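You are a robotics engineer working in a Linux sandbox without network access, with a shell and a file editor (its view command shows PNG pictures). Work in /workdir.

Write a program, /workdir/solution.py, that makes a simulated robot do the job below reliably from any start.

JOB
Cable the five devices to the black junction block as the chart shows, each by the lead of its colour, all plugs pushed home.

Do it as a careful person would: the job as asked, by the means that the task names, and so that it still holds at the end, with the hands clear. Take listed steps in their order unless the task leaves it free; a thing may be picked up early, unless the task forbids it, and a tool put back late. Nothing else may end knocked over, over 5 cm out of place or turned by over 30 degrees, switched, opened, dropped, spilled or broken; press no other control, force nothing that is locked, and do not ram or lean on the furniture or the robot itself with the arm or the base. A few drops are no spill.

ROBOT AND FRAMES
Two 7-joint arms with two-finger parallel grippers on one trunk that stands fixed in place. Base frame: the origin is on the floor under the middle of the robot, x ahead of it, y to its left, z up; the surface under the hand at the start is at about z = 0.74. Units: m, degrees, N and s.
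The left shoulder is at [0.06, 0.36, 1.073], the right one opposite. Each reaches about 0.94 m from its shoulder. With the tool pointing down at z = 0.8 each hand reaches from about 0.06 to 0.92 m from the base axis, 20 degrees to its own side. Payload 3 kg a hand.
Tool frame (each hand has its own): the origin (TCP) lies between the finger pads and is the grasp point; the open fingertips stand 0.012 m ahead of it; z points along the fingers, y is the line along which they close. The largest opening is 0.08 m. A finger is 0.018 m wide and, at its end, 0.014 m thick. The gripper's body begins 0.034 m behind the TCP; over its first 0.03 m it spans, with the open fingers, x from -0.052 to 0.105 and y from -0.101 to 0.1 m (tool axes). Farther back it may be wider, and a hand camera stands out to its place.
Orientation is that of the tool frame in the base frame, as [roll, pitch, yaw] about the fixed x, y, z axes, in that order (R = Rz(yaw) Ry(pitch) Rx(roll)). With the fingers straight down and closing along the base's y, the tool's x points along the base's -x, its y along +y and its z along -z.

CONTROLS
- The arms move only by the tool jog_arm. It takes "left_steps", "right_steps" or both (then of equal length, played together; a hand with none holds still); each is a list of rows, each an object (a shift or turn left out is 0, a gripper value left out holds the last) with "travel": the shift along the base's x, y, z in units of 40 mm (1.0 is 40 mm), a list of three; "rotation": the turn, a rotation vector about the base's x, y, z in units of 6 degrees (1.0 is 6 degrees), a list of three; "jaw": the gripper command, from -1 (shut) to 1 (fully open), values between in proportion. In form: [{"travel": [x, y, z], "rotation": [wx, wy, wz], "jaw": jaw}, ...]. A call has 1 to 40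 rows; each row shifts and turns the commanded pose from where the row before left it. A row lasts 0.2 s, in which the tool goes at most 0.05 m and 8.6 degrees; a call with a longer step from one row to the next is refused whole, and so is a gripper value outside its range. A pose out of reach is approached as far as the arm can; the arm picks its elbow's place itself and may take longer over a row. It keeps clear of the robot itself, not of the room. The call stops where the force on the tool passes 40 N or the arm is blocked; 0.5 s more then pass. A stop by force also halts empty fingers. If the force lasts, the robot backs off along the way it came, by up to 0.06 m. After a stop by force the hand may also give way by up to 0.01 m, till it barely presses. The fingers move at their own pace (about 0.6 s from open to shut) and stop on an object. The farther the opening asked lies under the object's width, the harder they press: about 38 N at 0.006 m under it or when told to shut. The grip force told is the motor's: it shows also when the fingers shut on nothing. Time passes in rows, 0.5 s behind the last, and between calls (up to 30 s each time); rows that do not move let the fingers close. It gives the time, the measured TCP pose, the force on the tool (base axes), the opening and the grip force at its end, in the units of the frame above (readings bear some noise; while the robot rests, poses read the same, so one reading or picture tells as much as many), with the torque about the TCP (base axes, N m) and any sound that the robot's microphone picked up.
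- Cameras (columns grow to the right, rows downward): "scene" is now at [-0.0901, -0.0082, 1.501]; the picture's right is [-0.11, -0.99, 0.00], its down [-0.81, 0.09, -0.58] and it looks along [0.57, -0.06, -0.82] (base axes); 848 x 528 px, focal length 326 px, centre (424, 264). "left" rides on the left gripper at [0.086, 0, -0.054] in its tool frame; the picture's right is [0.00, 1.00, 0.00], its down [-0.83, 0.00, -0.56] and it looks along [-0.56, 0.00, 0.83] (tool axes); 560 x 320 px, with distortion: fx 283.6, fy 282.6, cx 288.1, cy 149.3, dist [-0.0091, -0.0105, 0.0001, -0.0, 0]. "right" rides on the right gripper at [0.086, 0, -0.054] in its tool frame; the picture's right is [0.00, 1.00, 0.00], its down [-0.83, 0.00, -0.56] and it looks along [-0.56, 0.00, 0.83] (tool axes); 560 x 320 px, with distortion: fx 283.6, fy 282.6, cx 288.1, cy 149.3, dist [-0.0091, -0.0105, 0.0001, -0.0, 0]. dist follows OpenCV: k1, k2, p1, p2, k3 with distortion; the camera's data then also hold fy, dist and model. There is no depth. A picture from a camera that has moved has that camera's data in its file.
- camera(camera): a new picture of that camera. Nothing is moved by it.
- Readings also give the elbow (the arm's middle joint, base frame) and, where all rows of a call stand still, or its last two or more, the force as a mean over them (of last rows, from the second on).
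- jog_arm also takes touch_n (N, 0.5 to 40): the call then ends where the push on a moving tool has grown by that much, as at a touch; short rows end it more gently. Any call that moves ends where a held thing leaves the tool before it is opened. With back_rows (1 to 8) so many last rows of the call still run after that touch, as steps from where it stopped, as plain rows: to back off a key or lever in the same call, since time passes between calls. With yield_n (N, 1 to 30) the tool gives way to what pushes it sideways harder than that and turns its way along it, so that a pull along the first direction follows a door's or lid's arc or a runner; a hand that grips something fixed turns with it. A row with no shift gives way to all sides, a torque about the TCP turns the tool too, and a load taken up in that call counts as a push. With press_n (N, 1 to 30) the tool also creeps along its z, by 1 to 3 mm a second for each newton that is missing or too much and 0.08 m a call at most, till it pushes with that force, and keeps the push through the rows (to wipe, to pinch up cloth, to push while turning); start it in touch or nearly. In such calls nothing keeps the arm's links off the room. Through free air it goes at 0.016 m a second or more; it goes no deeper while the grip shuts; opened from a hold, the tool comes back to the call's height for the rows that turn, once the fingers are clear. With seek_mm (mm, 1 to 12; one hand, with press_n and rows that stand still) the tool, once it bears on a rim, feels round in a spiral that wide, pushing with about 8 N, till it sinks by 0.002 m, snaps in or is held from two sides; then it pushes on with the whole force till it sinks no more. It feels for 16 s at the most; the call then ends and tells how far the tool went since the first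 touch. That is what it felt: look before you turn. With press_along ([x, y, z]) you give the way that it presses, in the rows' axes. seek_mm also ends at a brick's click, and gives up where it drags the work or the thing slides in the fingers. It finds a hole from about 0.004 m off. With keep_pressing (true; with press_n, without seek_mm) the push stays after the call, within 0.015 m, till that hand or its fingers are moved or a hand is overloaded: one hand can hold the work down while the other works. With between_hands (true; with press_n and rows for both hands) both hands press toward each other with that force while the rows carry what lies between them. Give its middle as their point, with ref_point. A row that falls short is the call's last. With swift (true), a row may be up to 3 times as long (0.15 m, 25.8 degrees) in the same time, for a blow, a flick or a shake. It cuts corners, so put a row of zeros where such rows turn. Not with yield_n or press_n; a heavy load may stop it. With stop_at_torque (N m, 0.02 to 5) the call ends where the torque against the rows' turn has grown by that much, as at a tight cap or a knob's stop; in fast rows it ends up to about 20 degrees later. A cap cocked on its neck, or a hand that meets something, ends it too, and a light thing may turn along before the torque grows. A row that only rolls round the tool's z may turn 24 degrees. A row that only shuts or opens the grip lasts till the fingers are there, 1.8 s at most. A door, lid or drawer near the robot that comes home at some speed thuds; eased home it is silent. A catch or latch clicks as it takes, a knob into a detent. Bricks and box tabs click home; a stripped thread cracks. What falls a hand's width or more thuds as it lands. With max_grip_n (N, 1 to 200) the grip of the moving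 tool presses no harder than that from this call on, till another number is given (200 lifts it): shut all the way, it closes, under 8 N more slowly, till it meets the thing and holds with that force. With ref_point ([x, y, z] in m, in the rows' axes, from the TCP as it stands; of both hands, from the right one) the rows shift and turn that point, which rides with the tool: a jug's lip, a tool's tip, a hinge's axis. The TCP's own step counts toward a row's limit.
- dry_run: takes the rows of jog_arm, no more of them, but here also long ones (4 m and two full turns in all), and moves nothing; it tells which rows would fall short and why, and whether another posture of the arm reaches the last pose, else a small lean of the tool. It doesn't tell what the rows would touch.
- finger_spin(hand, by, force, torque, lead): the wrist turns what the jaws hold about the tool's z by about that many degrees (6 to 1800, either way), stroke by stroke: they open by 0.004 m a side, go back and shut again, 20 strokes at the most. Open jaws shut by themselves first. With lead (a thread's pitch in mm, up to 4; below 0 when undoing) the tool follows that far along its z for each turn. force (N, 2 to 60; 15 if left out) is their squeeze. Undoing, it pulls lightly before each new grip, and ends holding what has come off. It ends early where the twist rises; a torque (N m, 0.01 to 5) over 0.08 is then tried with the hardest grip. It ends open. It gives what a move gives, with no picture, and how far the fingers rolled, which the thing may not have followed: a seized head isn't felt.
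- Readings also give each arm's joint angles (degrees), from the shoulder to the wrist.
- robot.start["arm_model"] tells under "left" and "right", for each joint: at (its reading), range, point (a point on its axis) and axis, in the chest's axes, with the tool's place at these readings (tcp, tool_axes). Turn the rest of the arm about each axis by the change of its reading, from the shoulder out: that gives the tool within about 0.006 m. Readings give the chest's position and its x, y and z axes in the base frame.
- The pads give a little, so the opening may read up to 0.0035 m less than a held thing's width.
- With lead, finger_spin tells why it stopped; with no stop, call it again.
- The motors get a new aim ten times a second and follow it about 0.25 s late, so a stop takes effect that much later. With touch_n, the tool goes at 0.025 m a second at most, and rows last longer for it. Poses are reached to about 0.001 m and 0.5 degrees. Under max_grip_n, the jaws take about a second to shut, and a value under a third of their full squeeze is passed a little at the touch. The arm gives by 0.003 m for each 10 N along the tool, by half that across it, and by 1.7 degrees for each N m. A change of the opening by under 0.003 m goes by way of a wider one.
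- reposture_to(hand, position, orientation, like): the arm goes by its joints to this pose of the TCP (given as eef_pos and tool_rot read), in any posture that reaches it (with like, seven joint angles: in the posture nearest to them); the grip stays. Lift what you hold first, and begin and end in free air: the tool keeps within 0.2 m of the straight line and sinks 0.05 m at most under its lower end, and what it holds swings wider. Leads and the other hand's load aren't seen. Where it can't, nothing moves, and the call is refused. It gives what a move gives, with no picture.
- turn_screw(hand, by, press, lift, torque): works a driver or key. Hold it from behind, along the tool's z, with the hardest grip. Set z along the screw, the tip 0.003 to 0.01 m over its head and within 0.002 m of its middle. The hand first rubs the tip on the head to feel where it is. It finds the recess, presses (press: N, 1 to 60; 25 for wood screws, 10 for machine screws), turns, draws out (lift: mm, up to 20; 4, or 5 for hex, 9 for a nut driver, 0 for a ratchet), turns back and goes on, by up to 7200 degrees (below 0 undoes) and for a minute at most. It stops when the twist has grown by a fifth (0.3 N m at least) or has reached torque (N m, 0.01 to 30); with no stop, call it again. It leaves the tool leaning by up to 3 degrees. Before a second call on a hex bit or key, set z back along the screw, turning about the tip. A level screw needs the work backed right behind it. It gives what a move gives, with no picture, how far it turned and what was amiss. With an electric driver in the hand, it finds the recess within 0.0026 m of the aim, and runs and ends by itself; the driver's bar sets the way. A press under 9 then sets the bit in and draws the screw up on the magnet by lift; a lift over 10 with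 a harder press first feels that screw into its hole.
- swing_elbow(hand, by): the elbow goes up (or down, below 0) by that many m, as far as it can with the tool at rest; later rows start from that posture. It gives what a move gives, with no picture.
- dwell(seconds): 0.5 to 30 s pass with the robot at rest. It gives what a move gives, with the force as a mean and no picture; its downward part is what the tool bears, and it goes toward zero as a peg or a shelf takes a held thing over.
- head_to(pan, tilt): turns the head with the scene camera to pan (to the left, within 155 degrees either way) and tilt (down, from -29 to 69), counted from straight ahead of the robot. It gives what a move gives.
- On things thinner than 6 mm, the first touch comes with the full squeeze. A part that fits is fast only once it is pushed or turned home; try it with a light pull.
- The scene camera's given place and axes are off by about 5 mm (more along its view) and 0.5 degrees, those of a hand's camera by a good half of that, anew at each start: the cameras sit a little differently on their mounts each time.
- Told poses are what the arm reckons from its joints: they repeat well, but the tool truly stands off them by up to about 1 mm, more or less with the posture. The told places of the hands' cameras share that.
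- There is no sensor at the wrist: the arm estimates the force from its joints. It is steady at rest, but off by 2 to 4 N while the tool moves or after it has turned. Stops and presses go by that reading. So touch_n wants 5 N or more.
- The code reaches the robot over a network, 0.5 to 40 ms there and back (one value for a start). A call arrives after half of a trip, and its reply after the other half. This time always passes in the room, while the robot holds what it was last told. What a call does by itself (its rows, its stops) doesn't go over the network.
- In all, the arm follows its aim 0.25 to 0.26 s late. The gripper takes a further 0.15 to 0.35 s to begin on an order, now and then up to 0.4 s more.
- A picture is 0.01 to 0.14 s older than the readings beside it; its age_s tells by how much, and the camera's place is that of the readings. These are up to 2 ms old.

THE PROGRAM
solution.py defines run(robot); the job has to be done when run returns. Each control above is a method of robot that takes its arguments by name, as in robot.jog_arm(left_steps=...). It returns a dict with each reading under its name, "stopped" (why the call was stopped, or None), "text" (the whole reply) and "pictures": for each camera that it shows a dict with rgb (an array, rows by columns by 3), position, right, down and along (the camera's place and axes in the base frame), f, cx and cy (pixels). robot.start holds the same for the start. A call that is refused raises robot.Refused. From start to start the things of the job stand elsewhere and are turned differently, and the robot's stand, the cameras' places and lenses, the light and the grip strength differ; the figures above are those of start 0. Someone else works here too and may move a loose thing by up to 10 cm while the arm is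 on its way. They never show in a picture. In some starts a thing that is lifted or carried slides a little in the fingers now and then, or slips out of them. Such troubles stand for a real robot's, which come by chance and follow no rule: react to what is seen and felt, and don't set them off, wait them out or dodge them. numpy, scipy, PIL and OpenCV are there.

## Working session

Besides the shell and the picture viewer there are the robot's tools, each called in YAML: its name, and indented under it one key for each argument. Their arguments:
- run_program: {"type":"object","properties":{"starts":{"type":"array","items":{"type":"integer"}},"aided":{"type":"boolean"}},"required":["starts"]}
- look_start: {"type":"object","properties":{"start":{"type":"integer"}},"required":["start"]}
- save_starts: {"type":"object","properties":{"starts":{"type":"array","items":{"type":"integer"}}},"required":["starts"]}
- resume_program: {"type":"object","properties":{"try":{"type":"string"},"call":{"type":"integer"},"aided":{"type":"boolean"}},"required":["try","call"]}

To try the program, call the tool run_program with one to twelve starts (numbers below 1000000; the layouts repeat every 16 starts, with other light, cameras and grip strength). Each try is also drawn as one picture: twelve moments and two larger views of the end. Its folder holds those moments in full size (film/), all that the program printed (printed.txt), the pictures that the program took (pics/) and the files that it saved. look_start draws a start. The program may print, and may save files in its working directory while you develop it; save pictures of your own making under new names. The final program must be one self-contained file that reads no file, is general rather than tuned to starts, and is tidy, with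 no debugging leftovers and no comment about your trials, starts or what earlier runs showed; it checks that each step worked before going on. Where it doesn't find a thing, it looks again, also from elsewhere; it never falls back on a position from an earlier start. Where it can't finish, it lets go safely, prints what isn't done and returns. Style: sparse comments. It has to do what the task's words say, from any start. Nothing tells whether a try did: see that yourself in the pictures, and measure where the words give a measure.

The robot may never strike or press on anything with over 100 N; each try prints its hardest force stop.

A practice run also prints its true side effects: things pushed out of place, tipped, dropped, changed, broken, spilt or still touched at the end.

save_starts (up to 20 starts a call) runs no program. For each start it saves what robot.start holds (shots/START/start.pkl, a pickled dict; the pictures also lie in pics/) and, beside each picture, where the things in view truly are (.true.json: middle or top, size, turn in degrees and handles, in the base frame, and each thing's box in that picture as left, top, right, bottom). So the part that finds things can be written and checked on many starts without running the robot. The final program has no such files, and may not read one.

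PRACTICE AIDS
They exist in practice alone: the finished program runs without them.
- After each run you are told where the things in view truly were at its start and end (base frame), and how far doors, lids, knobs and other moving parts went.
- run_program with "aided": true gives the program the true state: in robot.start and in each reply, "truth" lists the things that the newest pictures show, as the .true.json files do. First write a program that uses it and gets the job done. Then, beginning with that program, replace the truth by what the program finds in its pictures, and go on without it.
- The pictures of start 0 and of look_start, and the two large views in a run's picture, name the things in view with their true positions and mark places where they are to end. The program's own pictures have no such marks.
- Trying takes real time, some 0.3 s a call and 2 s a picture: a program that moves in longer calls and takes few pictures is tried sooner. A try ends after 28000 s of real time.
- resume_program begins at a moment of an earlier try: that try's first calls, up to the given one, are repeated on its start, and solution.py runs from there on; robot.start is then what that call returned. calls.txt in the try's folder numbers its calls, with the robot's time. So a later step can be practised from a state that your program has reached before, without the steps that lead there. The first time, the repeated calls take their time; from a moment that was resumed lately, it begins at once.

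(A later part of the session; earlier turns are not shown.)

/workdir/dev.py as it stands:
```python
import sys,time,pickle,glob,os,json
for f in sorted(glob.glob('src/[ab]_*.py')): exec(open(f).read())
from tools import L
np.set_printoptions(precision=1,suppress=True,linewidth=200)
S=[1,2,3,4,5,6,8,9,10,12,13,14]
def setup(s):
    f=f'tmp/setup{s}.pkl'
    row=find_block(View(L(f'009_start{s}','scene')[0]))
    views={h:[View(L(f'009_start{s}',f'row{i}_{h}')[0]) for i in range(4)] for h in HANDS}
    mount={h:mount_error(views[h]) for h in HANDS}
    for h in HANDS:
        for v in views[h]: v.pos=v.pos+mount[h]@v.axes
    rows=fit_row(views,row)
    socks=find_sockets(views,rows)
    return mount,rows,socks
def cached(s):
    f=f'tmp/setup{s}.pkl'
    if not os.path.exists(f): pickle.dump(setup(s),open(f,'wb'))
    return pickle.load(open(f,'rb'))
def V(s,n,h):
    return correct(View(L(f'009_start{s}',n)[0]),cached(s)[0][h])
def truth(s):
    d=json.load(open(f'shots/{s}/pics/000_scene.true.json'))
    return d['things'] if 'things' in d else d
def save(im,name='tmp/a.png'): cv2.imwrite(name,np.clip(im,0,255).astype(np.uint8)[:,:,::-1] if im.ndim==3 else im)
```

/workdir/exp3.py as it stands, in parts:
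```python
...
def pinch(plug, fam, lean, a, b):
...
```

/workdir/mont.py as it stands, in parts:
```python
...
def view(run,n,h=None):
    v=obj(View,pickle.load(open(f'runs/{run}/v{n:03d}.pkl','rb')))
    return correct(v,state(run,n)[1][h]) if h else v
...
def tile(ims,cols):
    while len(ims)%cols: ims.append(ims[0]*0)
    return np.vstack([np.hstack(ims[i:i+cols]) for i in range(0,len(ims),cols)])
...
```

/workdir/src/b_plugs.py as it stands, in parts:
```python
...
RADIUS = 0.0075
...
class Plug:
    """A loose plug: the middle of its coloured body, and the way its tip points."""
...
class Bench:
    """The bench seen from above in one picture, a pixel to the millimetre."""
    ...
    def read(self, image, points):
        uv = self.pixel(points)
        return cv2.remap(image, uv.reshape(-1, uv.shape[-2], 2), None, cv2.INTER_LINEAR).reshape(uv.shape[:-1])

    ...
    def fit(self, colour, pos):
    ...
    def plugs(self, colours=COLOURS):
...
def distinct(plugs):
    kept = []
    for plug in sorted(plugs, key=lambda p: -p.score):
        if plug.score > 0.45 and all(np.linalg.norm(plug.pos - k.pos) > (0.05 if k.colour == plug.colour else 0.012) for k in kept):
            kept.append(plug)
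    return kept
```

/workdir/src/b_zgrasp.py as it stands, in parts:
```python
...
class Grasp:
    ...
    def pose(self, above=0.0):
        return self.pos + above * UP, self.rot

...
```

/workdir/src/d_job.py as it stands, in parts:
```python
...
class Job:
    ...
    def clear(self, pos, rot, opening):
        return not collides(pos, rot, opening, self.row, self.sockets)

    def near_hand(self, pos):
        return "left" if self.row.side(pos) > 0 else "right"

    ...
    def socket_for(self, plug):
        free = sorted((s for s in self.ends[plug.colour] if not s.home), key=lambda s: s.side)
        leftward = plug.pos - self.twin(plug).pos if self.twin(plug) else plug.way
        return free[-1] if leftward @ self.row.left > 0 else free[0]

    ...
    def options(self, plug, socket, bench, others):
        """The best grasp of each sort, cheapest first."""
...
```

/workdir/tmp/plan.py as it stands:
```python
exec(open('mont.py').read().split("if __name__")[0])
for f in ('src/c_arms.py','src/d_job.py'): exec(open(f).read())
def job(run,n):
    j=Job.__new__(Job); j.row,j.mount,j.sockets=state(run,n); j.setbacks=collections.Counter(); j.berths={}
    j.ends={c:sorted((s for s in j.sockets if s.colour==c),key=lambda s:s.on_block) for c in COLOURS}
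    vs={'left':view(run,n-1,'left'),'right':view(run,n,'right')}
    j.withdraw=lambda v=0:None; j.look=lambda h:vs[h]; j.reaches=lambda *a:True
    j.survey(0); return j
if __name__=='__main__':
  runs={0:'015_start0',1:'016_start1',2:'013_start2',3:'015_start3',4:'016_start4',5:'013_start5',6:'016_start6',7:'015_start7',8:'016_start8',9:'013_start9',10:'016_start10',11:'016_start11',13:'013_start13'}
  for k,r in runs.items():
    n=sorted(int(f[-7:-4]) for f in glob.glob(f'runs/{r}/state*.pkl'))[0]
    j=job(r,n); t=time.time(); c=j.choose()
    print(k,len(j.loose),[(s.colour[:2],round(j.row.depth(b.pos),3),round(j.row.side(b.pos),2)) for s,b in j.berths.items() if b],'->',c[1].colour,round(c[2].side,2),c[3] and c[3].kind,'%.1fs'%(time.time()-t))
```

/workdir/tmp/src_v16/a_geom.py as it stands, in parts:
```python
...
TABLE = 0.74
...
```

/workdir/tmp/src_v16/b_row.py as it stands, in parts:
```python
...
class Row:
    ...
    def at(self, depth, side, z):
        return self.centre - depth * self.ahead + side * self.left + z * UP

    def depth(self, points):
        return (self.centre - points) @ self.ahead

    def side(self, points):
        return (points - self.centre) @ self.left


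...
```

View /workdir/tmp/a.png

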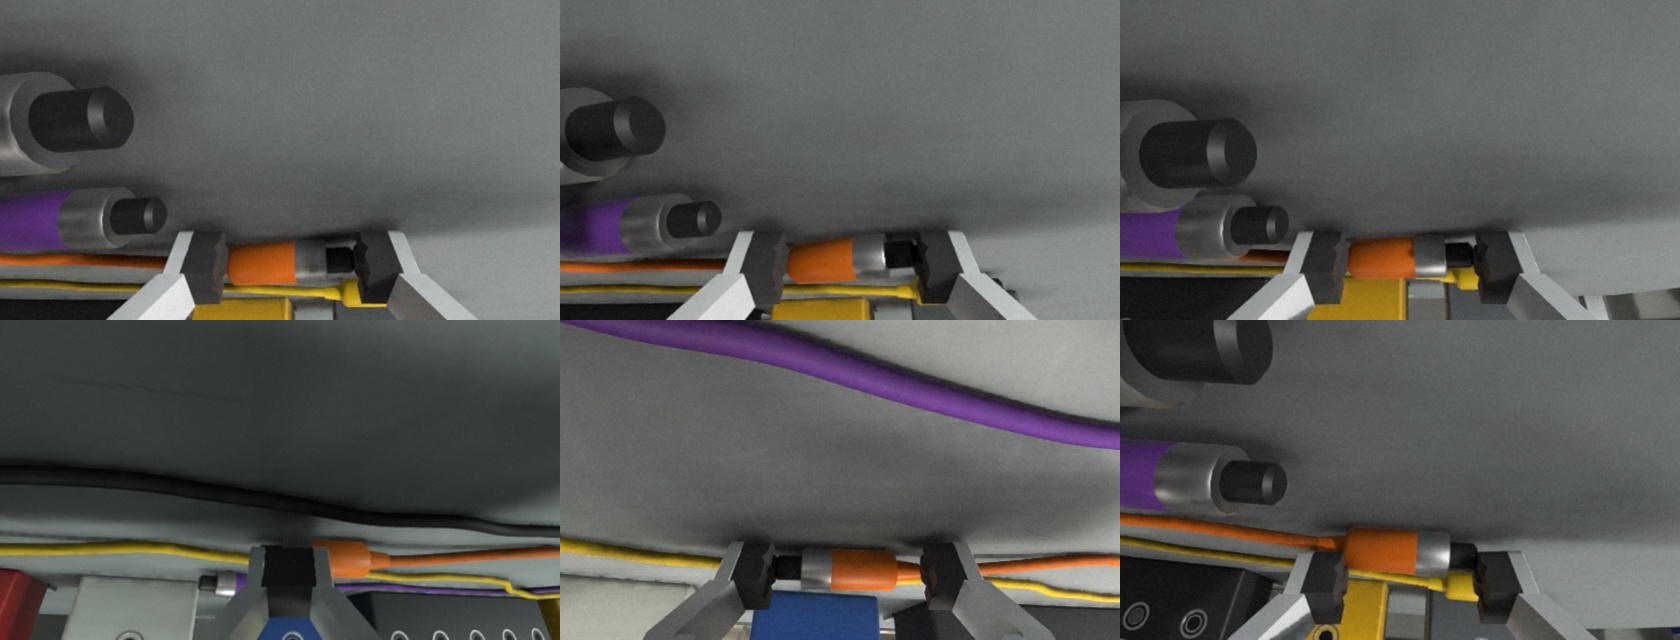

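```bash
cd /workdir && cat > tmp/clear.py <<'E'
exec(open('tmp/plan.py').read().split("if __name__")[0])
exec(open('exp3.py').read().split("def run")[0])
j=job('015_start0',sorted(int(f[-7:-4]) for f in glob.glob('runs/015_start0/state*.pkl'))[0])
for t in [('T',26,3.8,5),('T',20,2.2,5),('T',12,2.2,5)]+[('S',l,3.5,b) for l in (12,20,26) for b in (0,7,14)]:
    out=[]
    for dy in (-30,-20,-10,0,10,20,30):   # + : nose toward the wall
        for d in np.arange(0.005,0.09,0.001):
            p=Plug('orange',j.row.at(d,0.1,TABLE+RADIUS),j.row.yaw+90-dy)
            g=pinch(p,*t)
            if j.clear(*g.pose(),g.opening): break
        out.append(round(d*1000))
    print(t,out)
E
python3 tmp/clear.py; for r in runs/019_start* runs/017_start*; do grep -m1 survey $r/log.txt | sed "s/^/$(basename $r) /"; done
```

```text
019_start16 T17 survey v9 or(120,-288,-89|0.92) or(137,245,91|0.90) gr(234,-451,-88|0.91) gr(261,82,93|0.83) pu(177,-344,-91|0.90) pu(183,188,90|0.87) ye(80,-251,-93|0.92) ye(65,282,87|0.87) bl(217,199,89|0.96) bl(215,-333,-91|0.95)
019_start18 T18 survey v9 or(47,-192,-88|0.88) or(89,337,92|0.84) gr(243,151,91|0.84) gr(228,-383,-88|0.80) pu(176,252,91|0.84) pu(165,-281,-90|0.82) ye(99,-368,-94|0.86) ye(60,165,83|0.85) bl(114,240,90|0.95) bl(111,-293,-90|0.91)
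019_start19 T19 survey v9 or(59,271,81|0.86) or(57,-247,-67|0.85) gr(243,95,95|0.82) gr(196,-436,-85|0.79) pu(42,119,79|0.87) pu(141,-404,-101|0.83) ye(104,179,91|0.89) ye(28,-343,-73|0.86) bl(234,292,95|0.95) bl(126,-229,-75|0.91)
019_start20 T18 survey v9 or(48,-168,-85|0.90) or(87,362,93|0.90) gr(269,202,91|0.88) gr(260,-328,-89|0.87) pu(168,-224,-89|0.89) pu(64,285,70|0.84) ye(76,-261,-88|0.92) ye(117,270,86|0.91) bl(178,220,87|0.97) bl(205,-311,-94|0.95)
019_start21 T15 survey v9 or(148,-269,-85|0.92) or(41,238,95|0.91) gr(277,264,90|0.88) gr(272,-270,-90|0.86) pu(195,143,92|0.88) pu(176,-390,-89|0.88) ye(149,259,76|0.91) ye(46,-243,-99|0.90) bl(232,224,92|0.97) bl(210,-309,-88|0.95)
019_start22 T15 survey v9 or(56,259,88|0.89) or(26,-275,-91|0.89) gr(254,147,94|0.85) gr(124,-370,-78|0.79) pu(27,109,75|0.89) pu(61,-424,-91|0.85) ye(95,197,92|0.90) ye(79,-337,-89|0.89) bl(230,-190,-100|0.96) bl(220,339,93|0.93)
019_start23 T18 survey v9 or(108,323,89|0.90) or(114,-210,-92|0.87) gr(261,192,89|0.88) gr(267,-339,-91|0.80) pu(190,114,95|0.85) pu(143,-416,-85|0.84) ye(42,105,88|0.88) ye(62,-426,-92|0.85) bl(227,-183,-94|0.95) bl(188,349,86|0.94)
019_start24 T16 survey v9 or(81,-203,-91|0.91) or(104,325,92|0.90) gr(241,-388,-87|0.89) gr(275,141,93|0.86) pu(237,170,95|0.89) pu(185,-357,-84|0.89) ye(37,332,91|0.87) ye(25,-198,-89|0.83) bl(158,232,99|0.97) bl(37,-279,-90|0.93)
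019_start25 T17 survey v9 or(30,-221,-95|0.91) or(90,295,81|0.91) gr(208,-421,-89|0.84) gr(279,99,80|0.84) pu(160,-275,-94|0.89) pu(134,257,87|0.86) ye(78,-433,-94|0.88) ye(38,96,87|0.87) bl(255,218,96|0.95) bl(235,-313,-102|0.94)
019_start26 T18 survey v9 or(51,-413,-90|0.90) or(47,123,85|0.85) gr(252,214,90|0.87) gr(246,-319,-90|0.83) pu(160,158,86|0.88) pu(198,-375,-94|0.88) ye(29,223,90|0.85) ye(72,-307,-92|0.78) bl(130,267,87|0.95) bl(150,-266,-92|0.94)
019_start27 T18 survey v9 or(138,-201,-77|0.90) or(115,325,83|0.88) gr(269,146,93|0.86) gr(233,-386,-86|0.86) pu(57,220,90|0.89) pu(52,-313,-90|0.88) ye(91,-236,-86|0.90) ye(167,287,91|0.89) bl(203,-277,-89|0.96) bl(214,256,91|0.96)
019_start29 T18 survey v9 or(125,-235,-85|0.86) or(151,301,91|0.85) gr(250,118,90|0.80) gr(242,-419,-89|0.79) pu(36,-235,-95|0.83) pu(105,290,93|0.79) ye(58,139,91|0.87) ye(82,-393,-87|0.81) bl(201,126,97|0.93) bl(130,-407,-81|0.91)
017_start1 T18 survey v9 or(94,306,95|0.88) or(17,-218,-87|0.80) gr(258,194,88|0.88) gr(272,-336,-91|0.84) pu(192,-392,-93|0.86) pu(171,139,88|0.79) ye(110,195,116|0.89) ye(39,-328,-83|0.81) bl(210,-206,-95|0.91) bl(165,324,85|0.87)
017_start12 T18 survey v9 or(151,260,94|0.89) or(17,-246,-74|0.81) gr(241,-405,-89|0.85) gr(251,127,91|0.80) pu(129,-446,-86|0.88) pu(228,76,107|0.78) ye(91,206,96|0.88) ye(42,-323,-85|0.85) bl(214,171,95|0.86) bl(164,-358,-85|0.79)
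017_start14 T18 survey v9 or(87,-406,-94|0.89) or(57,126,88|0.82) gr(275,-336,-92|0.85) gr(262,196,89|0.84) pu(84,310,98|0.86) pu(29,-221,-86|0.82) ye(136,-304,-97|0.89) ye(152,220,108|0.81) bl(225,-181,-99|0.86) bl(149,347,81|0.85)
017_start15 T17 survey v9 or(130,-320,-90|0.90) or(133,211,90|0.90) gr(271,253,89|0.86) gr(273,-278,-90|0.84) pu(69,-397,-92|0.90) pu(72,134,96|0.87) ye(48,280,88|0.84) ye(43,-247,-99|0.84) bl(213,-372,-91|0.89) bl(203,158,89|0.88)
017_start3 T17 survey v9 or(57,267,81|0.85) or(58,-252,-68|0.84) gr(242,93,95|0.81) gr(198,-440,-86|0.80) pu(41,116,80|0.84) pu(144,-409,-102|0.81) ye(102,176,92|0.88) ye(31,-350,-72|0.85) bl(231,289,95|0.85) bl(127,-235,-75|0.80)
017_start6 T19 survey v9 or(52,259,89|0.85) or(27,-270,-91|0.83) gr(126,-364,-78|0.89) gr(251,147,94|0.86) pu(62,-419,-90|0.89) pu(22,109,74|0.81) ye(92,197,92|0.89) ye(80,-332,-89|0.88) bl(231,-186,-101|0.88) bl(218,339,93|0.86)
017_start8 T19 survey v9 or(105,312,92|0.86) or(81,-216,-91|0.85) gr(240,-401,-86|0.87) gr(277,129,93|0.83) pu(184,-371,-85|0.88) pu(238,157,95|0.85) ye(39,319,92|0.81) ye(25,-211,-90|0.71) bl(159,220,99|0.87) bl(37,-291,-89|0.68)
017_start9 T17 survey v9 or(89,302,81|0.87) or(32,-216,-94|0.84) gr(211,-415,-89|0.86) gr(279,104,80|0.84) pu(132,263,87|0.88) pu(162,-269,-93|0.86) ye(80,-427,-93|0.88) ye(36,102,87|0.83) bl(254,225,96|0.90) bl(237,-306,-101|0.82)Traceback (most recent call last):
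  File "/workdir/tmp/clear.py", line 1, in <module>
    exec(open('tmp/plan.py').read().split("if __name__")[0])
    ~~~~^^^^^^^^^^^^^^^^^^^^^^^^^^^^^^^^^^^^^^^^^^^^^^^^^^^^
  File "<string>", line 1
    exec(open('mont.py').read().split("
                                      ^
SyntaxError: unterminated string literal (detected at line 1)
```

```bash
cd /workdir && python3 - <<'E'
s=open('tmp/plan.py').read()
open('harness.py','w').write(s.split("\nif __name__=='__main__'")[0]+"\ndef first(run): return sorted(int(f[-7:-4]) for f in glob.glob(f'runs/{run}/state*.pkl'))[0]\n")
s=open('tmp/clear.py').read().split('\n',1)[1]
open('tmp/clear.py','w').write("exec(open('harness.py').read())\n"+s)
E
python3 tmp/clear.py; cat mont.py; cat lg.sh; cat stats.py
```

```text
('T', 26, 3.8, 5) [49, 35, 20, 16, 25, 44, 61]
('T', 20, 2.2, 5) [52, 39, 34, 34, 39, 47, 65]
('T', 12, 2.2, 5) [57, 44, 42, 42, 47, 52, 69]
('S', 12, 3.5, 0) [48, 33, 30, 29, 33, 39, 57]
('S', 12, 3.5, 7) [40, 32, 31, 34, 37, 53, 68]
('S', 12, 3.5, 14) [35, 34, 34, 38, 49, 65, 79]
('S', 20, 3.5, 0) [42, 27, 21, 20, 24, 33, 51]
('S', 20, 3.5, 7) [34, 23, 22, 24, 29, 47, 63]
('S', 20, 3.5, 14) [26, 24, 25, 28, 43, 59, 74]
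('S', 26, 3.5, 0) [38, 22, 14, 12, 17, 29, 47]
('S', 26, 3.5, 7) [29, 16, 15, 17, 24, 42, 59]
('S', 26, 3.5, 14) [20, 17, 17, 21, 38, 55, 70]
exec(open('dev.py').read())
def obj(cls,d):
    o=cls.__new__(cls); o.__dict__.update(d); return o
def state(run,n):
    ns=sorted(int(f[-7:-4]) for f in glob.glob(f'runs/{run}/state*.pkl'))
    n=max([k for k in ns if k<=n] or ns[:1])
    r,m,s=pickle.load(open(f'runs/{run}/state{n:03d}.pkl','rb'))
    return obj(Row,r),m,[obj(Socket,k) for k in s]
def view(run,n,h=None):
    v=obj(View,pickle.load(open(f'runs/{run}/v{n:03d}.pkl','rb')))
    return correct(v,state(run,n)[1][h]) if h else v
def ortho(run,n,px=0.002):
    row=state(run,n)[0]; o=[]
    for k,h,(a,b) in zip((n-1,n),HANDS,[(0.62,0),(0,-0.62)]):
        pts=grid(row.at(0,0,0.7475),-row.ahead,row.left,np.arange(-0.04,0.33,px),np.arange(a,b,-px))
        o.append(view(run,k,h).sample(pts)[0])
    im=np.ascontiguousarray(np.hstack(o)); cv2.putText(im,str(n),(3,14),0,0.5,(255,255,255),1); return im
def tile(ims,cols):
    while len(ims)%cols: ims.append(ims[0]*0)
    return np.vstack([np.hstack(ims[i:i+cols]) for i in range(0,len(ims),cols)])
if __name__=='__main__':
    run=sys.argv[1]
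    ns=[int(a) for a in sys.argv[2:]] or sorted(int(f[-7:-4]) for f in glob.glob(f'runs/{run}/state*.pkl'))
    save(tile([ortho(run,n,0.0024 if len(ns)>6 else 0.0016) for n in ns],3 if len(ns)>6 else 2))
#!/bin/bash
# lg.sh RUN : one line per action
python - "$@" <<'P'
import sys,re
for run in sys.argv[1:]:
    print('==',run); out=[]; cf=0
    for l in open(f'/workdir/runs/{run}/log.txt'):
        l=re.sub(r'\s+',' ',l.replace("'",'').replace('array','')).strip()
        m=re.match(r'T(\d+) survey v(\d+)',l)
        if m: out.append(f'\nv{m[2]}'); continue
        if l.startswith('cannot follow'): cf+=1; continue
        if l.startswith('choose'):
            m=re.match(r'choose \((\w+), (\w+), d(\S+) u(\S+), to (\S+), (.*)\)',l)
            out.append((f'[cf{cf}]' if cf else '')+(f'{m[1][0]} {m[2][:2]}({float(m[3])*1000:.0f},{float(m[4])*1000:.0f})>{float(m[5])*1000:.0f} {m[6].replace(", ",",")}' if m else 'NONE')); cf=0; continue
        if l.startswith('close'):
            if 'None' in l: out.append('CLOSE-NONE')
            else:
                m=re.search(r'\]\), ([\d.]+), (\w+), (\S+),',l); out.append(f'{m[2][0]}{m[1][1:]}')
            continue
        if l.startswith('take True') or l.startswith('reposture') and 'True' in l or l.startswith('layout True'): continue
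        if l.startswith('push True'): out.append('OK'); continue
        if l.startswith('put True'): out.append('put'); continue
        if re.match(r'move \[\w+\] \{step: 0.00[38], touch_n',l) or l.startswith('move [left, right] {} SHORT None None'): continue
        if l.startswith('~'): out.append('\n     '+l[:120]); continue
        out.append('|'+l[:125])
    print(' '.join(out))
P
import sys,glob,re,collections
C=collections.defaultdict(list)
for d in [d for p in sys.argv[1:] for d in sorted(glob.glob(f'runs/{p}_*'))]:
    key=None
    for l in open(d+'/log.txt'):
        l=re.sub(r'\s+',' ',l.replace("'",'').replace('array','').replace('np.float64','')).strip()
        m=re.match(r'choose \((\w+), (\w+), d(\S+) u(\S+), to (\S+), (.*)\)',l)
        if m: dep=float(m[3]); key=('tug',0) if 'None' in m[6] and m[1]=='None' else None; tag=f'{d[5:8]}/{d[14:]}'; n=0
        m=re.match(r'close v(\d+) .*\]\), ([\d.]+), (\w+), (\S+), z(\S+), (\S+)\)',l)
        if m: key=(m[3],int(m[4]),'hi' if m[3]!='ends' and float(m[5])>0.757+0.002*(int(m[4])>10) else ''); n=m[1]; cost=float(m[6])
        if key is None: continue
        m=re.match(r'take False w (\S+)',l)
        if m: C[key].append(('take',f'{tag}:{n} d{dep*1000:.0f} w{m[1]}'))
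        elif l.startswith(('put True','push True')): C[key].append(('ok',f'd{dep*1000:.0f}')); key=None
        elif l.startswith(('put False','push False')): C[key].append((l[:4].strip(),f'{tag}:{n} d{dep*1000:.0f}')); key=None
for k,v in sorted(C.items()):
    print(k,dict(collections.Counter(a for a,_ in v)))
    for kind in ('take','put','push'):
        x=[b for a,b in v if a==kind]
        if x: print('    ',kind,'; '.join(x))
    if k[0]=='ends' and k[1]>19: print('     ok',*[b for a,b in v if a=='ok'])
```

```bash
cd /workdir && cat > push.py <<'E'
import sys,glob,re
for d in [d for p in sys.argv[1:] for d in sorted(glob.glob(f'runs/{p}_*'))]:
    prev=None; act=''; out=[]
    for l in open(d+'/log.txt'):
        l=l.replace("'",'').replace('np.float64','')
        m=re.match(r'T\d+ survey v(\d+)',l)
        if m:
            ps=[(c,int(a),int(b)) for c,a,b in re.findall(r'(\w\w)\((-?\d+),(-?\d+),',l)]
            if prev:
                for c,a,b in ps:
                    if a>235 and c!=act[:2]:
                        q=[p for p in prev if p[0]==c]
                        if q:
                            p=min(q,key=lambda p:abs(p[1]-a)+abs(p[2]-b))
                            if a-p[1]>8: out.append(f'v{m[1]} {c}{len(q)} {p[1]}>{a} by {act}')
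            prev=ps; continue
        m=re.match(r'\s*choose \((\w+), (\w+), d(\S+) u(\S+), to (\S+), (.*)\)',l)
        if m: act=f'{m[2][:2]}({m[3]},{m[4]})>{m[5]} {m[6][:7]}'
    print(d[5:],' ; '.join(out))
E
python3 push.py 013 015 016 017 019; python3 stats.py 013 015 016 017 019
```

```text
013_start1 v42 bl1 221>255 by or(0.135,-0.122)>0.042 final, 
013_start10 
013_start13 
013_start2 
013_start5 
013_start9 v36 bl2 234>248 by gr(0.210,-0.414)>-0.046 final, 
015_start0 
015_start3 
015_start4 v38 gr2 269>280 by bl(0.178,0.211)>-0.094 (final, ; v44 bl1 209>243 by or(0.131,-0.171)>0.043 (final,
015_start6 v21 bl2 231>244 by gr(0.125,-0.364)>-0.048 (final,
015_start7 
015_start8 
016_start1 
016_start10 
016_start11 
016_start4 
016_start6 v18 bl2 242>278 by gr(0.213,0.228)>0.190 (side,  ; v65 bl1 221>237 by or(0.121,-0.142)>0.047 (final,
016_start8 
017_start1 
017_start12 v35 pu2 228>239 by or(0.113,-0.269)>0.043 (final,
017_start14 
017_start15 
017_start3 
017_start6 v68 bl1 211>237 by gr(0.159,-0.225)>-0.048 (final,
017_start8 v29 pu2 231>250 by bl(0.011,-0.279)>-0.417 None ; v80 gr2 253>272 by bl(0.159,0.244)>-0.100 (final, ; v80 pu2 250>280 by bl(0.159,0.244)>-0.100 (final, ; v80 ye2 232>242 by bl(0.159,0.244)>-0.100 (final,
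017_start9 v42 bl2 248>270 by or(0.060,0.417)>0.300 (final,
019_start16 
019_start18 v42 pu2 174>240 by ye(0.126,0.347)>0.007 (final,
019_start19 
019_start20 v26 gr2 262>271 by or(0.144,-0.301)>0.052 (final, ; v26 ye2 217>242 by or(0.144,-0.301)>0.052 (final,
019_start21 v26 pu2 221>241 by ye(0.031,-0.022)>-0.306 None ; v26 bl2 226>278 by ye(0.031,-0.022)>-0.306 None ; v32 pu2 240>263 by ye(0.174,0.353)>-0.005 (final, ; v32 bl2 278>295 by ye(0.174,0.353)>-0.005 (final,
019_start22 v23 bl2 223>282 by or(0.104,0.576)>0.297 (final,
019_start23 
019_start24 
019_start25 
019_start26 
019_start27 
019_start29 
('ends', -25, '') {'ok': 8, 'put': 1}
     put 019/26:10 d252
('ends', 12, '') {'ok': 85, 'put': 5, 'take': 4}
     take 016/4:70 d195 wNone; 019/18:64 d81 w0.0045; 019/20:47 d242 w0.0043; 019/22:55 d149 w0.004
     put 016/1:19 d94; 016/1:25 d88; 019/18:61 d82; 019/21:39 d58; 019/27:16 d53
('ends', 20, '') {'ok': 14, 'take': 4, 'put': 1}
     take 015/8:13 d37 w0.0; 019/18:25 d50 w0.0143; 019/25:16 d47 w0.0; 019/26:27 d52 w0.0
     put 016/8:22 d44
     ok d36 d43 d43 d44 d39 d41 d49 d43 d45 d40 d41 d40 d38 d55
('ends', 26, '') {'ok': 13, 'take': 8, 'put': 4}
     take 015/3:13 d30 w0.0216; 015/4:28 d23 wNone; 015/8:19 d28 w0.0; 017/12:19 d43 w0.0; 017/3:22 d35 w0.0; 017/6:19 d25 w0.0; 017/8:22 d37 w0.0; 017/8:25 d22 w0.0
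     put 017/12:22 d22; 017/3:16 d40; 017/3:19 d33; 019/24:15 d26
     ok d28 d41 d26 d27 d20 d25 d38 d26 d28 d30 d27 d26 d32
('ends', 30, '') {'put': 3}
     put 015/4:25 d15; 017/15:22 d20; 017/15:25 d20
     ok
('final', 20, '') {'ok': 292, 'push': 3, 'take': 4}
     take 015/3:34 d198 wNone; 015/7:46 d234 wNone; 015/7:49 d233 wNone; 017/6:54 d168 w0.0163
     push 013/10:25 d118; 015/3:52 d99; 016/4:85 d134
('final', 20, 'hi') {'ok': 89, 'push': 4, 'take': 18}
     take 016/1:46 d168 w0.0035; 016/11:37 d176 w0.0172; 016/11:61 d157 w0.0038; 016/4:34 d135 wNone; 016/4:46 d168 wNone; 016/4:64 d164 wNone; 016/6:60 d123 w0.0173; 017/1:39 d185 w0.0171; 017/1:45 d178 w0.0158; 017/1:54 d154 w0.0166; 017/6:30 d135 w0.0168; 017/6:45 d159 w0.0175; 017/6:60 d197 w0.0161; 017/9:37 d219 w0.0174; 017/9:43 d217 w0.0174; 019/19:30 d126 w0.0157; 019/19:57 d136 w0.0162; 019/25:36 d144 w0.0031
     push 013/9:19 d140; 016/6:48 d217; 017/8:90 d278; 019/19:27 d93
('side', 4, '') {'ok': 65, 'take': 3}
     take 017/6:51 d164 w0.018; 019/18:31 d35 wNone; 019/21:27 d176 wNone
('side', 4, 'hi') {'ok': 33, 'take': 5}
     take 013/13:31 d206 w0.0043; 016/4:37 d131 w0.0217; 016/4:55 d173 w0.0209; 016/4:58 d163 wNone; 017/1:42 d182 w0.0037
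('side', 24, '') {'ok': 4}
('side', 24, 'hi') {'ok': 1}
('tug', 0) {'ok': 21, 'take': 1}
     take 019/24:0 d37 w0.0
```

```bash
cd /workdir && ./lg.sh 019_start21 | head -16 | cut -c1-170; python3 mont.py 019_start21 9 11 14 17 20 23 26 29 32 35 38 41; cp tmp/a.png tmp/b.png; ./lg.sh 019_start20 | head -16 | cut -c1-170;  ls runs/019_start21/state* | head -14 | tr '\n' ' '; ls runs/019_start20/state* | head -14 | tr '\n' ' '
```

```text
== 019_start21

v9 [cf4]l gr(277,264)>185 (ends,0,-25,1.95) e.89 put 
v12 [cf1]r bl(210,-309)>-417 (side,-89,4,1.3) s.89 put 
v15 l or(41,238)>295 (ends,5,20,1.72) e.89 put 
v18 r ye(46,-248)>-306 (ends,-7,12,1.64) e.92 put 
v21 l or(130,-203)>42 (final,-88,20,0.3) f.86 OK |from [-19.7 0.1 -1.1] 
     ~ [-7.3 -0. 0.2] F[-2. 0. -1.] w0.0137 None : the force on the tool changed by as much as was asked; the commanded pose  
     ~ [-14.1 0.9 -0.3] F[ 1. -0. -1.] w0.0137 None 
     ~ [ 2.5 1.1 -1.7] F[-3. -1. 1.] w0.0137 snap : it sank and bears again, or is held from two sides; the commanded pose is 
v24 N ye(31,-22)>-306 None |HEARD thud, thud jog_arm put |tugged yellow -0.306 
v26 l ye(176,352)>-5 (final,82,20,0.0) s.87 |take False w None z0.7618 
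v29 [cf1]l ye(174,353)>-5 (final,80,20,0.0) f.88 OK 
v32 l pu(263,141)>87 (final,103,20,0.0) f.86 OK 
v35 [cf1]r bl(297,-72)>-97 (final,120,20,0.0) f.74 OK 
v38 l or(58,246)>295 (ends,22,12,1.93) e.91 |move [left] {step: 0.03} SHORT None stopped in row 4 (left hand): the held thing left the tool; the commanded pose is now the
== 019_start20

v9 l gr(269,202)>195 (side,91,4,1.0) s.82 put 
v12 r bl(205,-311)>-404 (side,-93,4,1.0) s.91 put 
v15 r ye(77,-261)>-294 (ends,3,12,1.63) e.89 put 
v18 r or(47,-172)>52 (ends,4,12,1.63) e.89 put 
v21 N pu(43,136)>98 None put |tugged purple 0.098 
v23 r or(144,-301)>52 (final,-85,20,0.3) f.9 OK |from [-18.9 0.5 -0.6] 
     ~ [-10.4 1.3 -0.9] F[-1. -0. 0.] w0.0132 None ): the force on the tool changed by as much as was asked; the commanded po 
     ~ [-14.2 -1. 0.4] F[-1. -0. 1.] w0.0132 None 
     ~ [-0.1 1.2 1.7] F[-1. -1. 1.] w0.0132 snap ): it sank and bears again, or is held from two sides; the commanded pose is 
v26 l or(54,187)>305 (final,-12,20,0.0) CLOSE-NONE 
v29 r pu(35,-21)>-184 (final,2,20,0.08) CLOSE-NONE 
v32 l or(54,187)>305 (final,-12,20,0.8) f.81 OK 
v35 r pu(34,-22)>-184 (final,2,20,3.02) CLOSE-NONE 
v38 N pu(35,-22)>-184 None |HEARD thud, thud jog_arm |move [left] {step: 0.03} SHORT thud, thud None put |tugged purple -0.184 
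runs/019_start21/state009.pkl runs/019_start21/state012.pkl runs/019_start21/state015.pkl runs/019_start21/state018.pkl runs/019_start21/state021.pkl runs/019_start21/state024.pkl runs/019_start21/state026.pkl runs/019_start21/state029.pkl runs/019_start21/state032.pkl runs/019_start21/state035.pkl runs/019_start21/state038.pkl runs/019_start21/state041.pkl runs/019_start21/state044.pkl runs/019_start21/state047.pkl runs/019_start20/state009.pkl runs/019_start20/state012.pkl runs/019_start20/state015.pkl runs/019_start20/state018.pkl runs/019_start20/state021.pkl runs/019_start20/state023.pkl runs/019_start20/state026.pkl runs/019_start20/state029.pkl runs/019_start20/state032.pkl runs/019_start20/state035.pkl runs/019_start20/state038.pkl runs/019_start20/state040.pkl runs/019_start20/state043.pkl runs/019_start20/state046.pkl 
```

```bash
cd /workdir && python3 mont.py 019_start21 9 15 18 21 24 26; cp tmp/a.png tmp/b.png; python3 mont.py 019_start20 9 15 18 21 23 26
```

```text
(no output)
```

View /workdir/tmp/b.png

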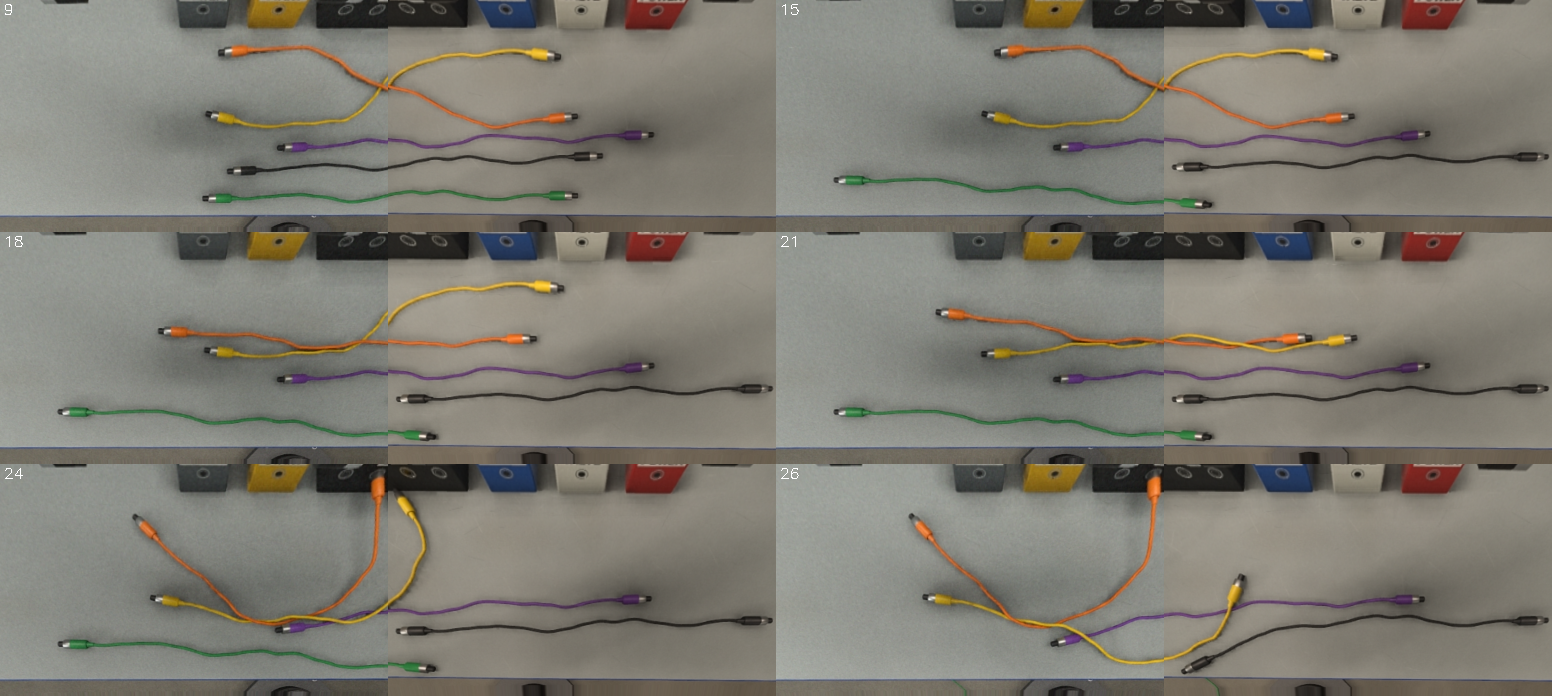

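View /workdir/tmp/a.png

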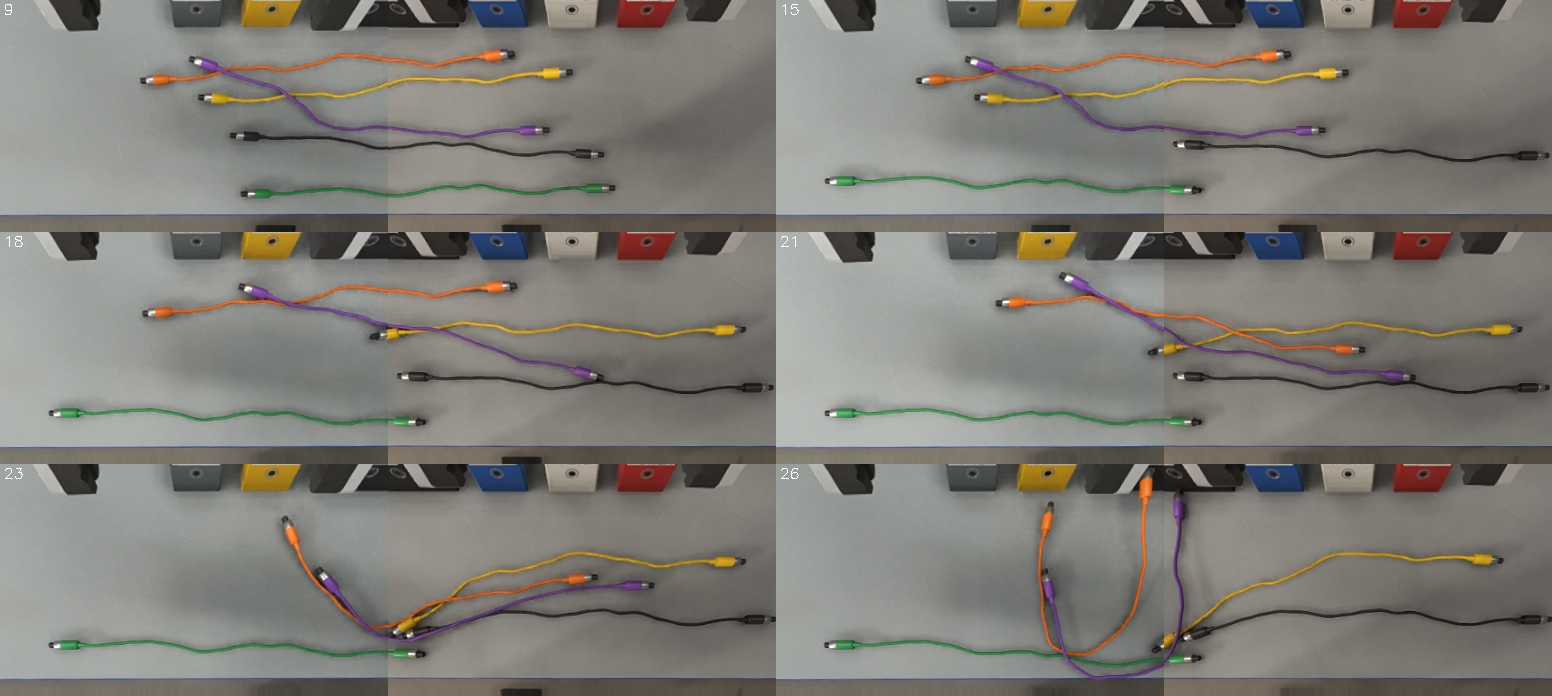

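```bash
cd /workdir && cat > tmp/dbg.py <<'E'
exec(open('harness.py').read())
j=job('019_start21',24)
for p in j.loose:
    if j.row.depth(p.pos)<0.06:
        print(p.colour,p.yaw,p.score,[(g.kind,round(g.yaw),g.lean,round(g.cost,2)) for g in j.options(p,j.socket_for(p),j.benches[j.near_hand(p.pos)],j.loose)])
ims=[]
for n,k,h,c in ((26,27,'left','orange'),(29,30,'right','purple'),(35,36,'right','purple'),(32,33,'left','orange')):
    j=job('019_start20',n)
    p=min((p for p in j.loose if p.colour==c),key=lambda p:j.row.depth(p.pos))
    print(n,p.colour,p.yaw,p.score,[(g.kind,round(g.yaw),g.lean,round(g.cost,2)) for g in j.options(p,j.socket_for(p),j.benches[j.near_hand(p.pos)],j.loose)])
    v=view('019_start20',k,h); d,u=j.row.depth(p.pos),j.row.side(p.pos)
    b=Bench(v,j.row,(d-0.08,d+0.08),(u-0.08,u+0.08))
    seen=distinct(b.plugs()+[b.fit(p.colour,p.pos)])
    print('   ',[(q.colour,((q.pos-p.pos)*1000).round(),q.yaw,round(q.score,2),[(g.kind,round(g.yaw),g.lean,round(g.cost,2)) for g in j.options(q,j.socket_for(p),b,seen)]) for q in seen])
    ims.append(v.rgb)
save(tile(ims,2))
E
python3 tmp/dbg.py; grep -n "cannot\|close" runs/019_start20/log.txt | sed -n 1,20p | cut -c1-150
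```

```text
yellow 36.0 0.7529048652839389 []
26 orange -12.0 0.8347624621508954 [('final', -12, 20, np.float64(0.0)), ('side', -12, 4, np.float64(1.0)), ('side', -12, 24, np.float64(1.2))]
    [('orange', array([ 2., -1.,  0.]), np.float64(-12.0), np.float64(0.82), [('side', -12, 4, np.float64(2.82)), ('side', -12, 24, np.float64(2.9)), ('final', -12, 20, np.float64(3.7))])]
29 purple 2.0 0.7259472718076144 [('final', 2, 20, np.float64(0.08))]
    [('purple', array([ 1., -1.,  0.]), np.float64(-1.0), np.float64(0.69), [])]
35 purple 2.0 0.7041557094794895 [('final', 2, 20, np.float64(2.22))]
    [('purple', array([1., 1., 0.]), np.float64(1.0), np.float64(0.69), [])]
32 orange -12.0 0.8537698493778294 [('final', -12, 20, np.float64(0.0)), ('side', -12, 4, np.float64(1.0)), ('side', -12, 24, np.float64(1.2))]
    [('orange', array([ 2., -1.,  0.]), np.float64(-13.0), np.float64(0.81), [('final', -13, 20, np.float64(0.0)), ('side', -13, 4, np.float64(1.12)), ('side', -13, 24, np.float64(1.2))])]
4:  close v10 ('off', array([ 3., -0.,  0.]), 0.82, 'side', 4, 'z0.7538', 1.0)
10:  close v13 ('off', array([2. , 0.5, 0. ]), 0.91, 'side', 4, 'z0.7538', 1.0)
15:  close v16 ('off', array([ 1.5, -0.5,  0. ]), 0.89, 'ends', 12, 'z0.7620', 1.63)
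20:  close v19 ('off', array([1. , 0.5, 0. ]), 0.89, 'ends', 12, 'z0.7620', 1.63)
30:  close v24 ('off', array([2., 1., 0.]), 0.9, 'final', 20, 'z0.7592', 0.3)
40:  close v27 None
43:  close v30 None
46:  close v33 ('off', array([ 2. , -0.5,  0. ]), 0.81, 'final', 20, 'z0.7556', 0.8)
51:  close v36 None
63:  close v41 ('off', array([2.5, 0.5, 0. ]), 0.87, 'final', 20, 'z0.7556', 0.0)
72:  close v44 ('off', array([1., 3., 0.]), 0.8, 'final', 20, 'z0.7592', 0.3)
77:  close v47 ('off', array([ 2.5, -2.5,  0. ]), 0.79, 'ends', 12, 'z0.7620', 1.69)
83:    cannot follow left [0.427 0.029 0.756] 128
85:  close v50 ('off', array([2.5, 1. , 0. ]), 0.74, 'final', 20, 'z0.7556', 0.0)
95:  close v53 ('off', array([0.5, 2. , 0. ]), 0.82, 'final', 20, 'z0.7556', 0.96)
100:  close v56 ('off', array([3. , 0.5, 0. ]), 0.9, 'final', 20, 'z0.7556', 0.0)
105:  close v59 ('off', array([2.5, 1.5, 0. ]), 0.92, 'final', 20, 'z0.7556', 0.0)
```

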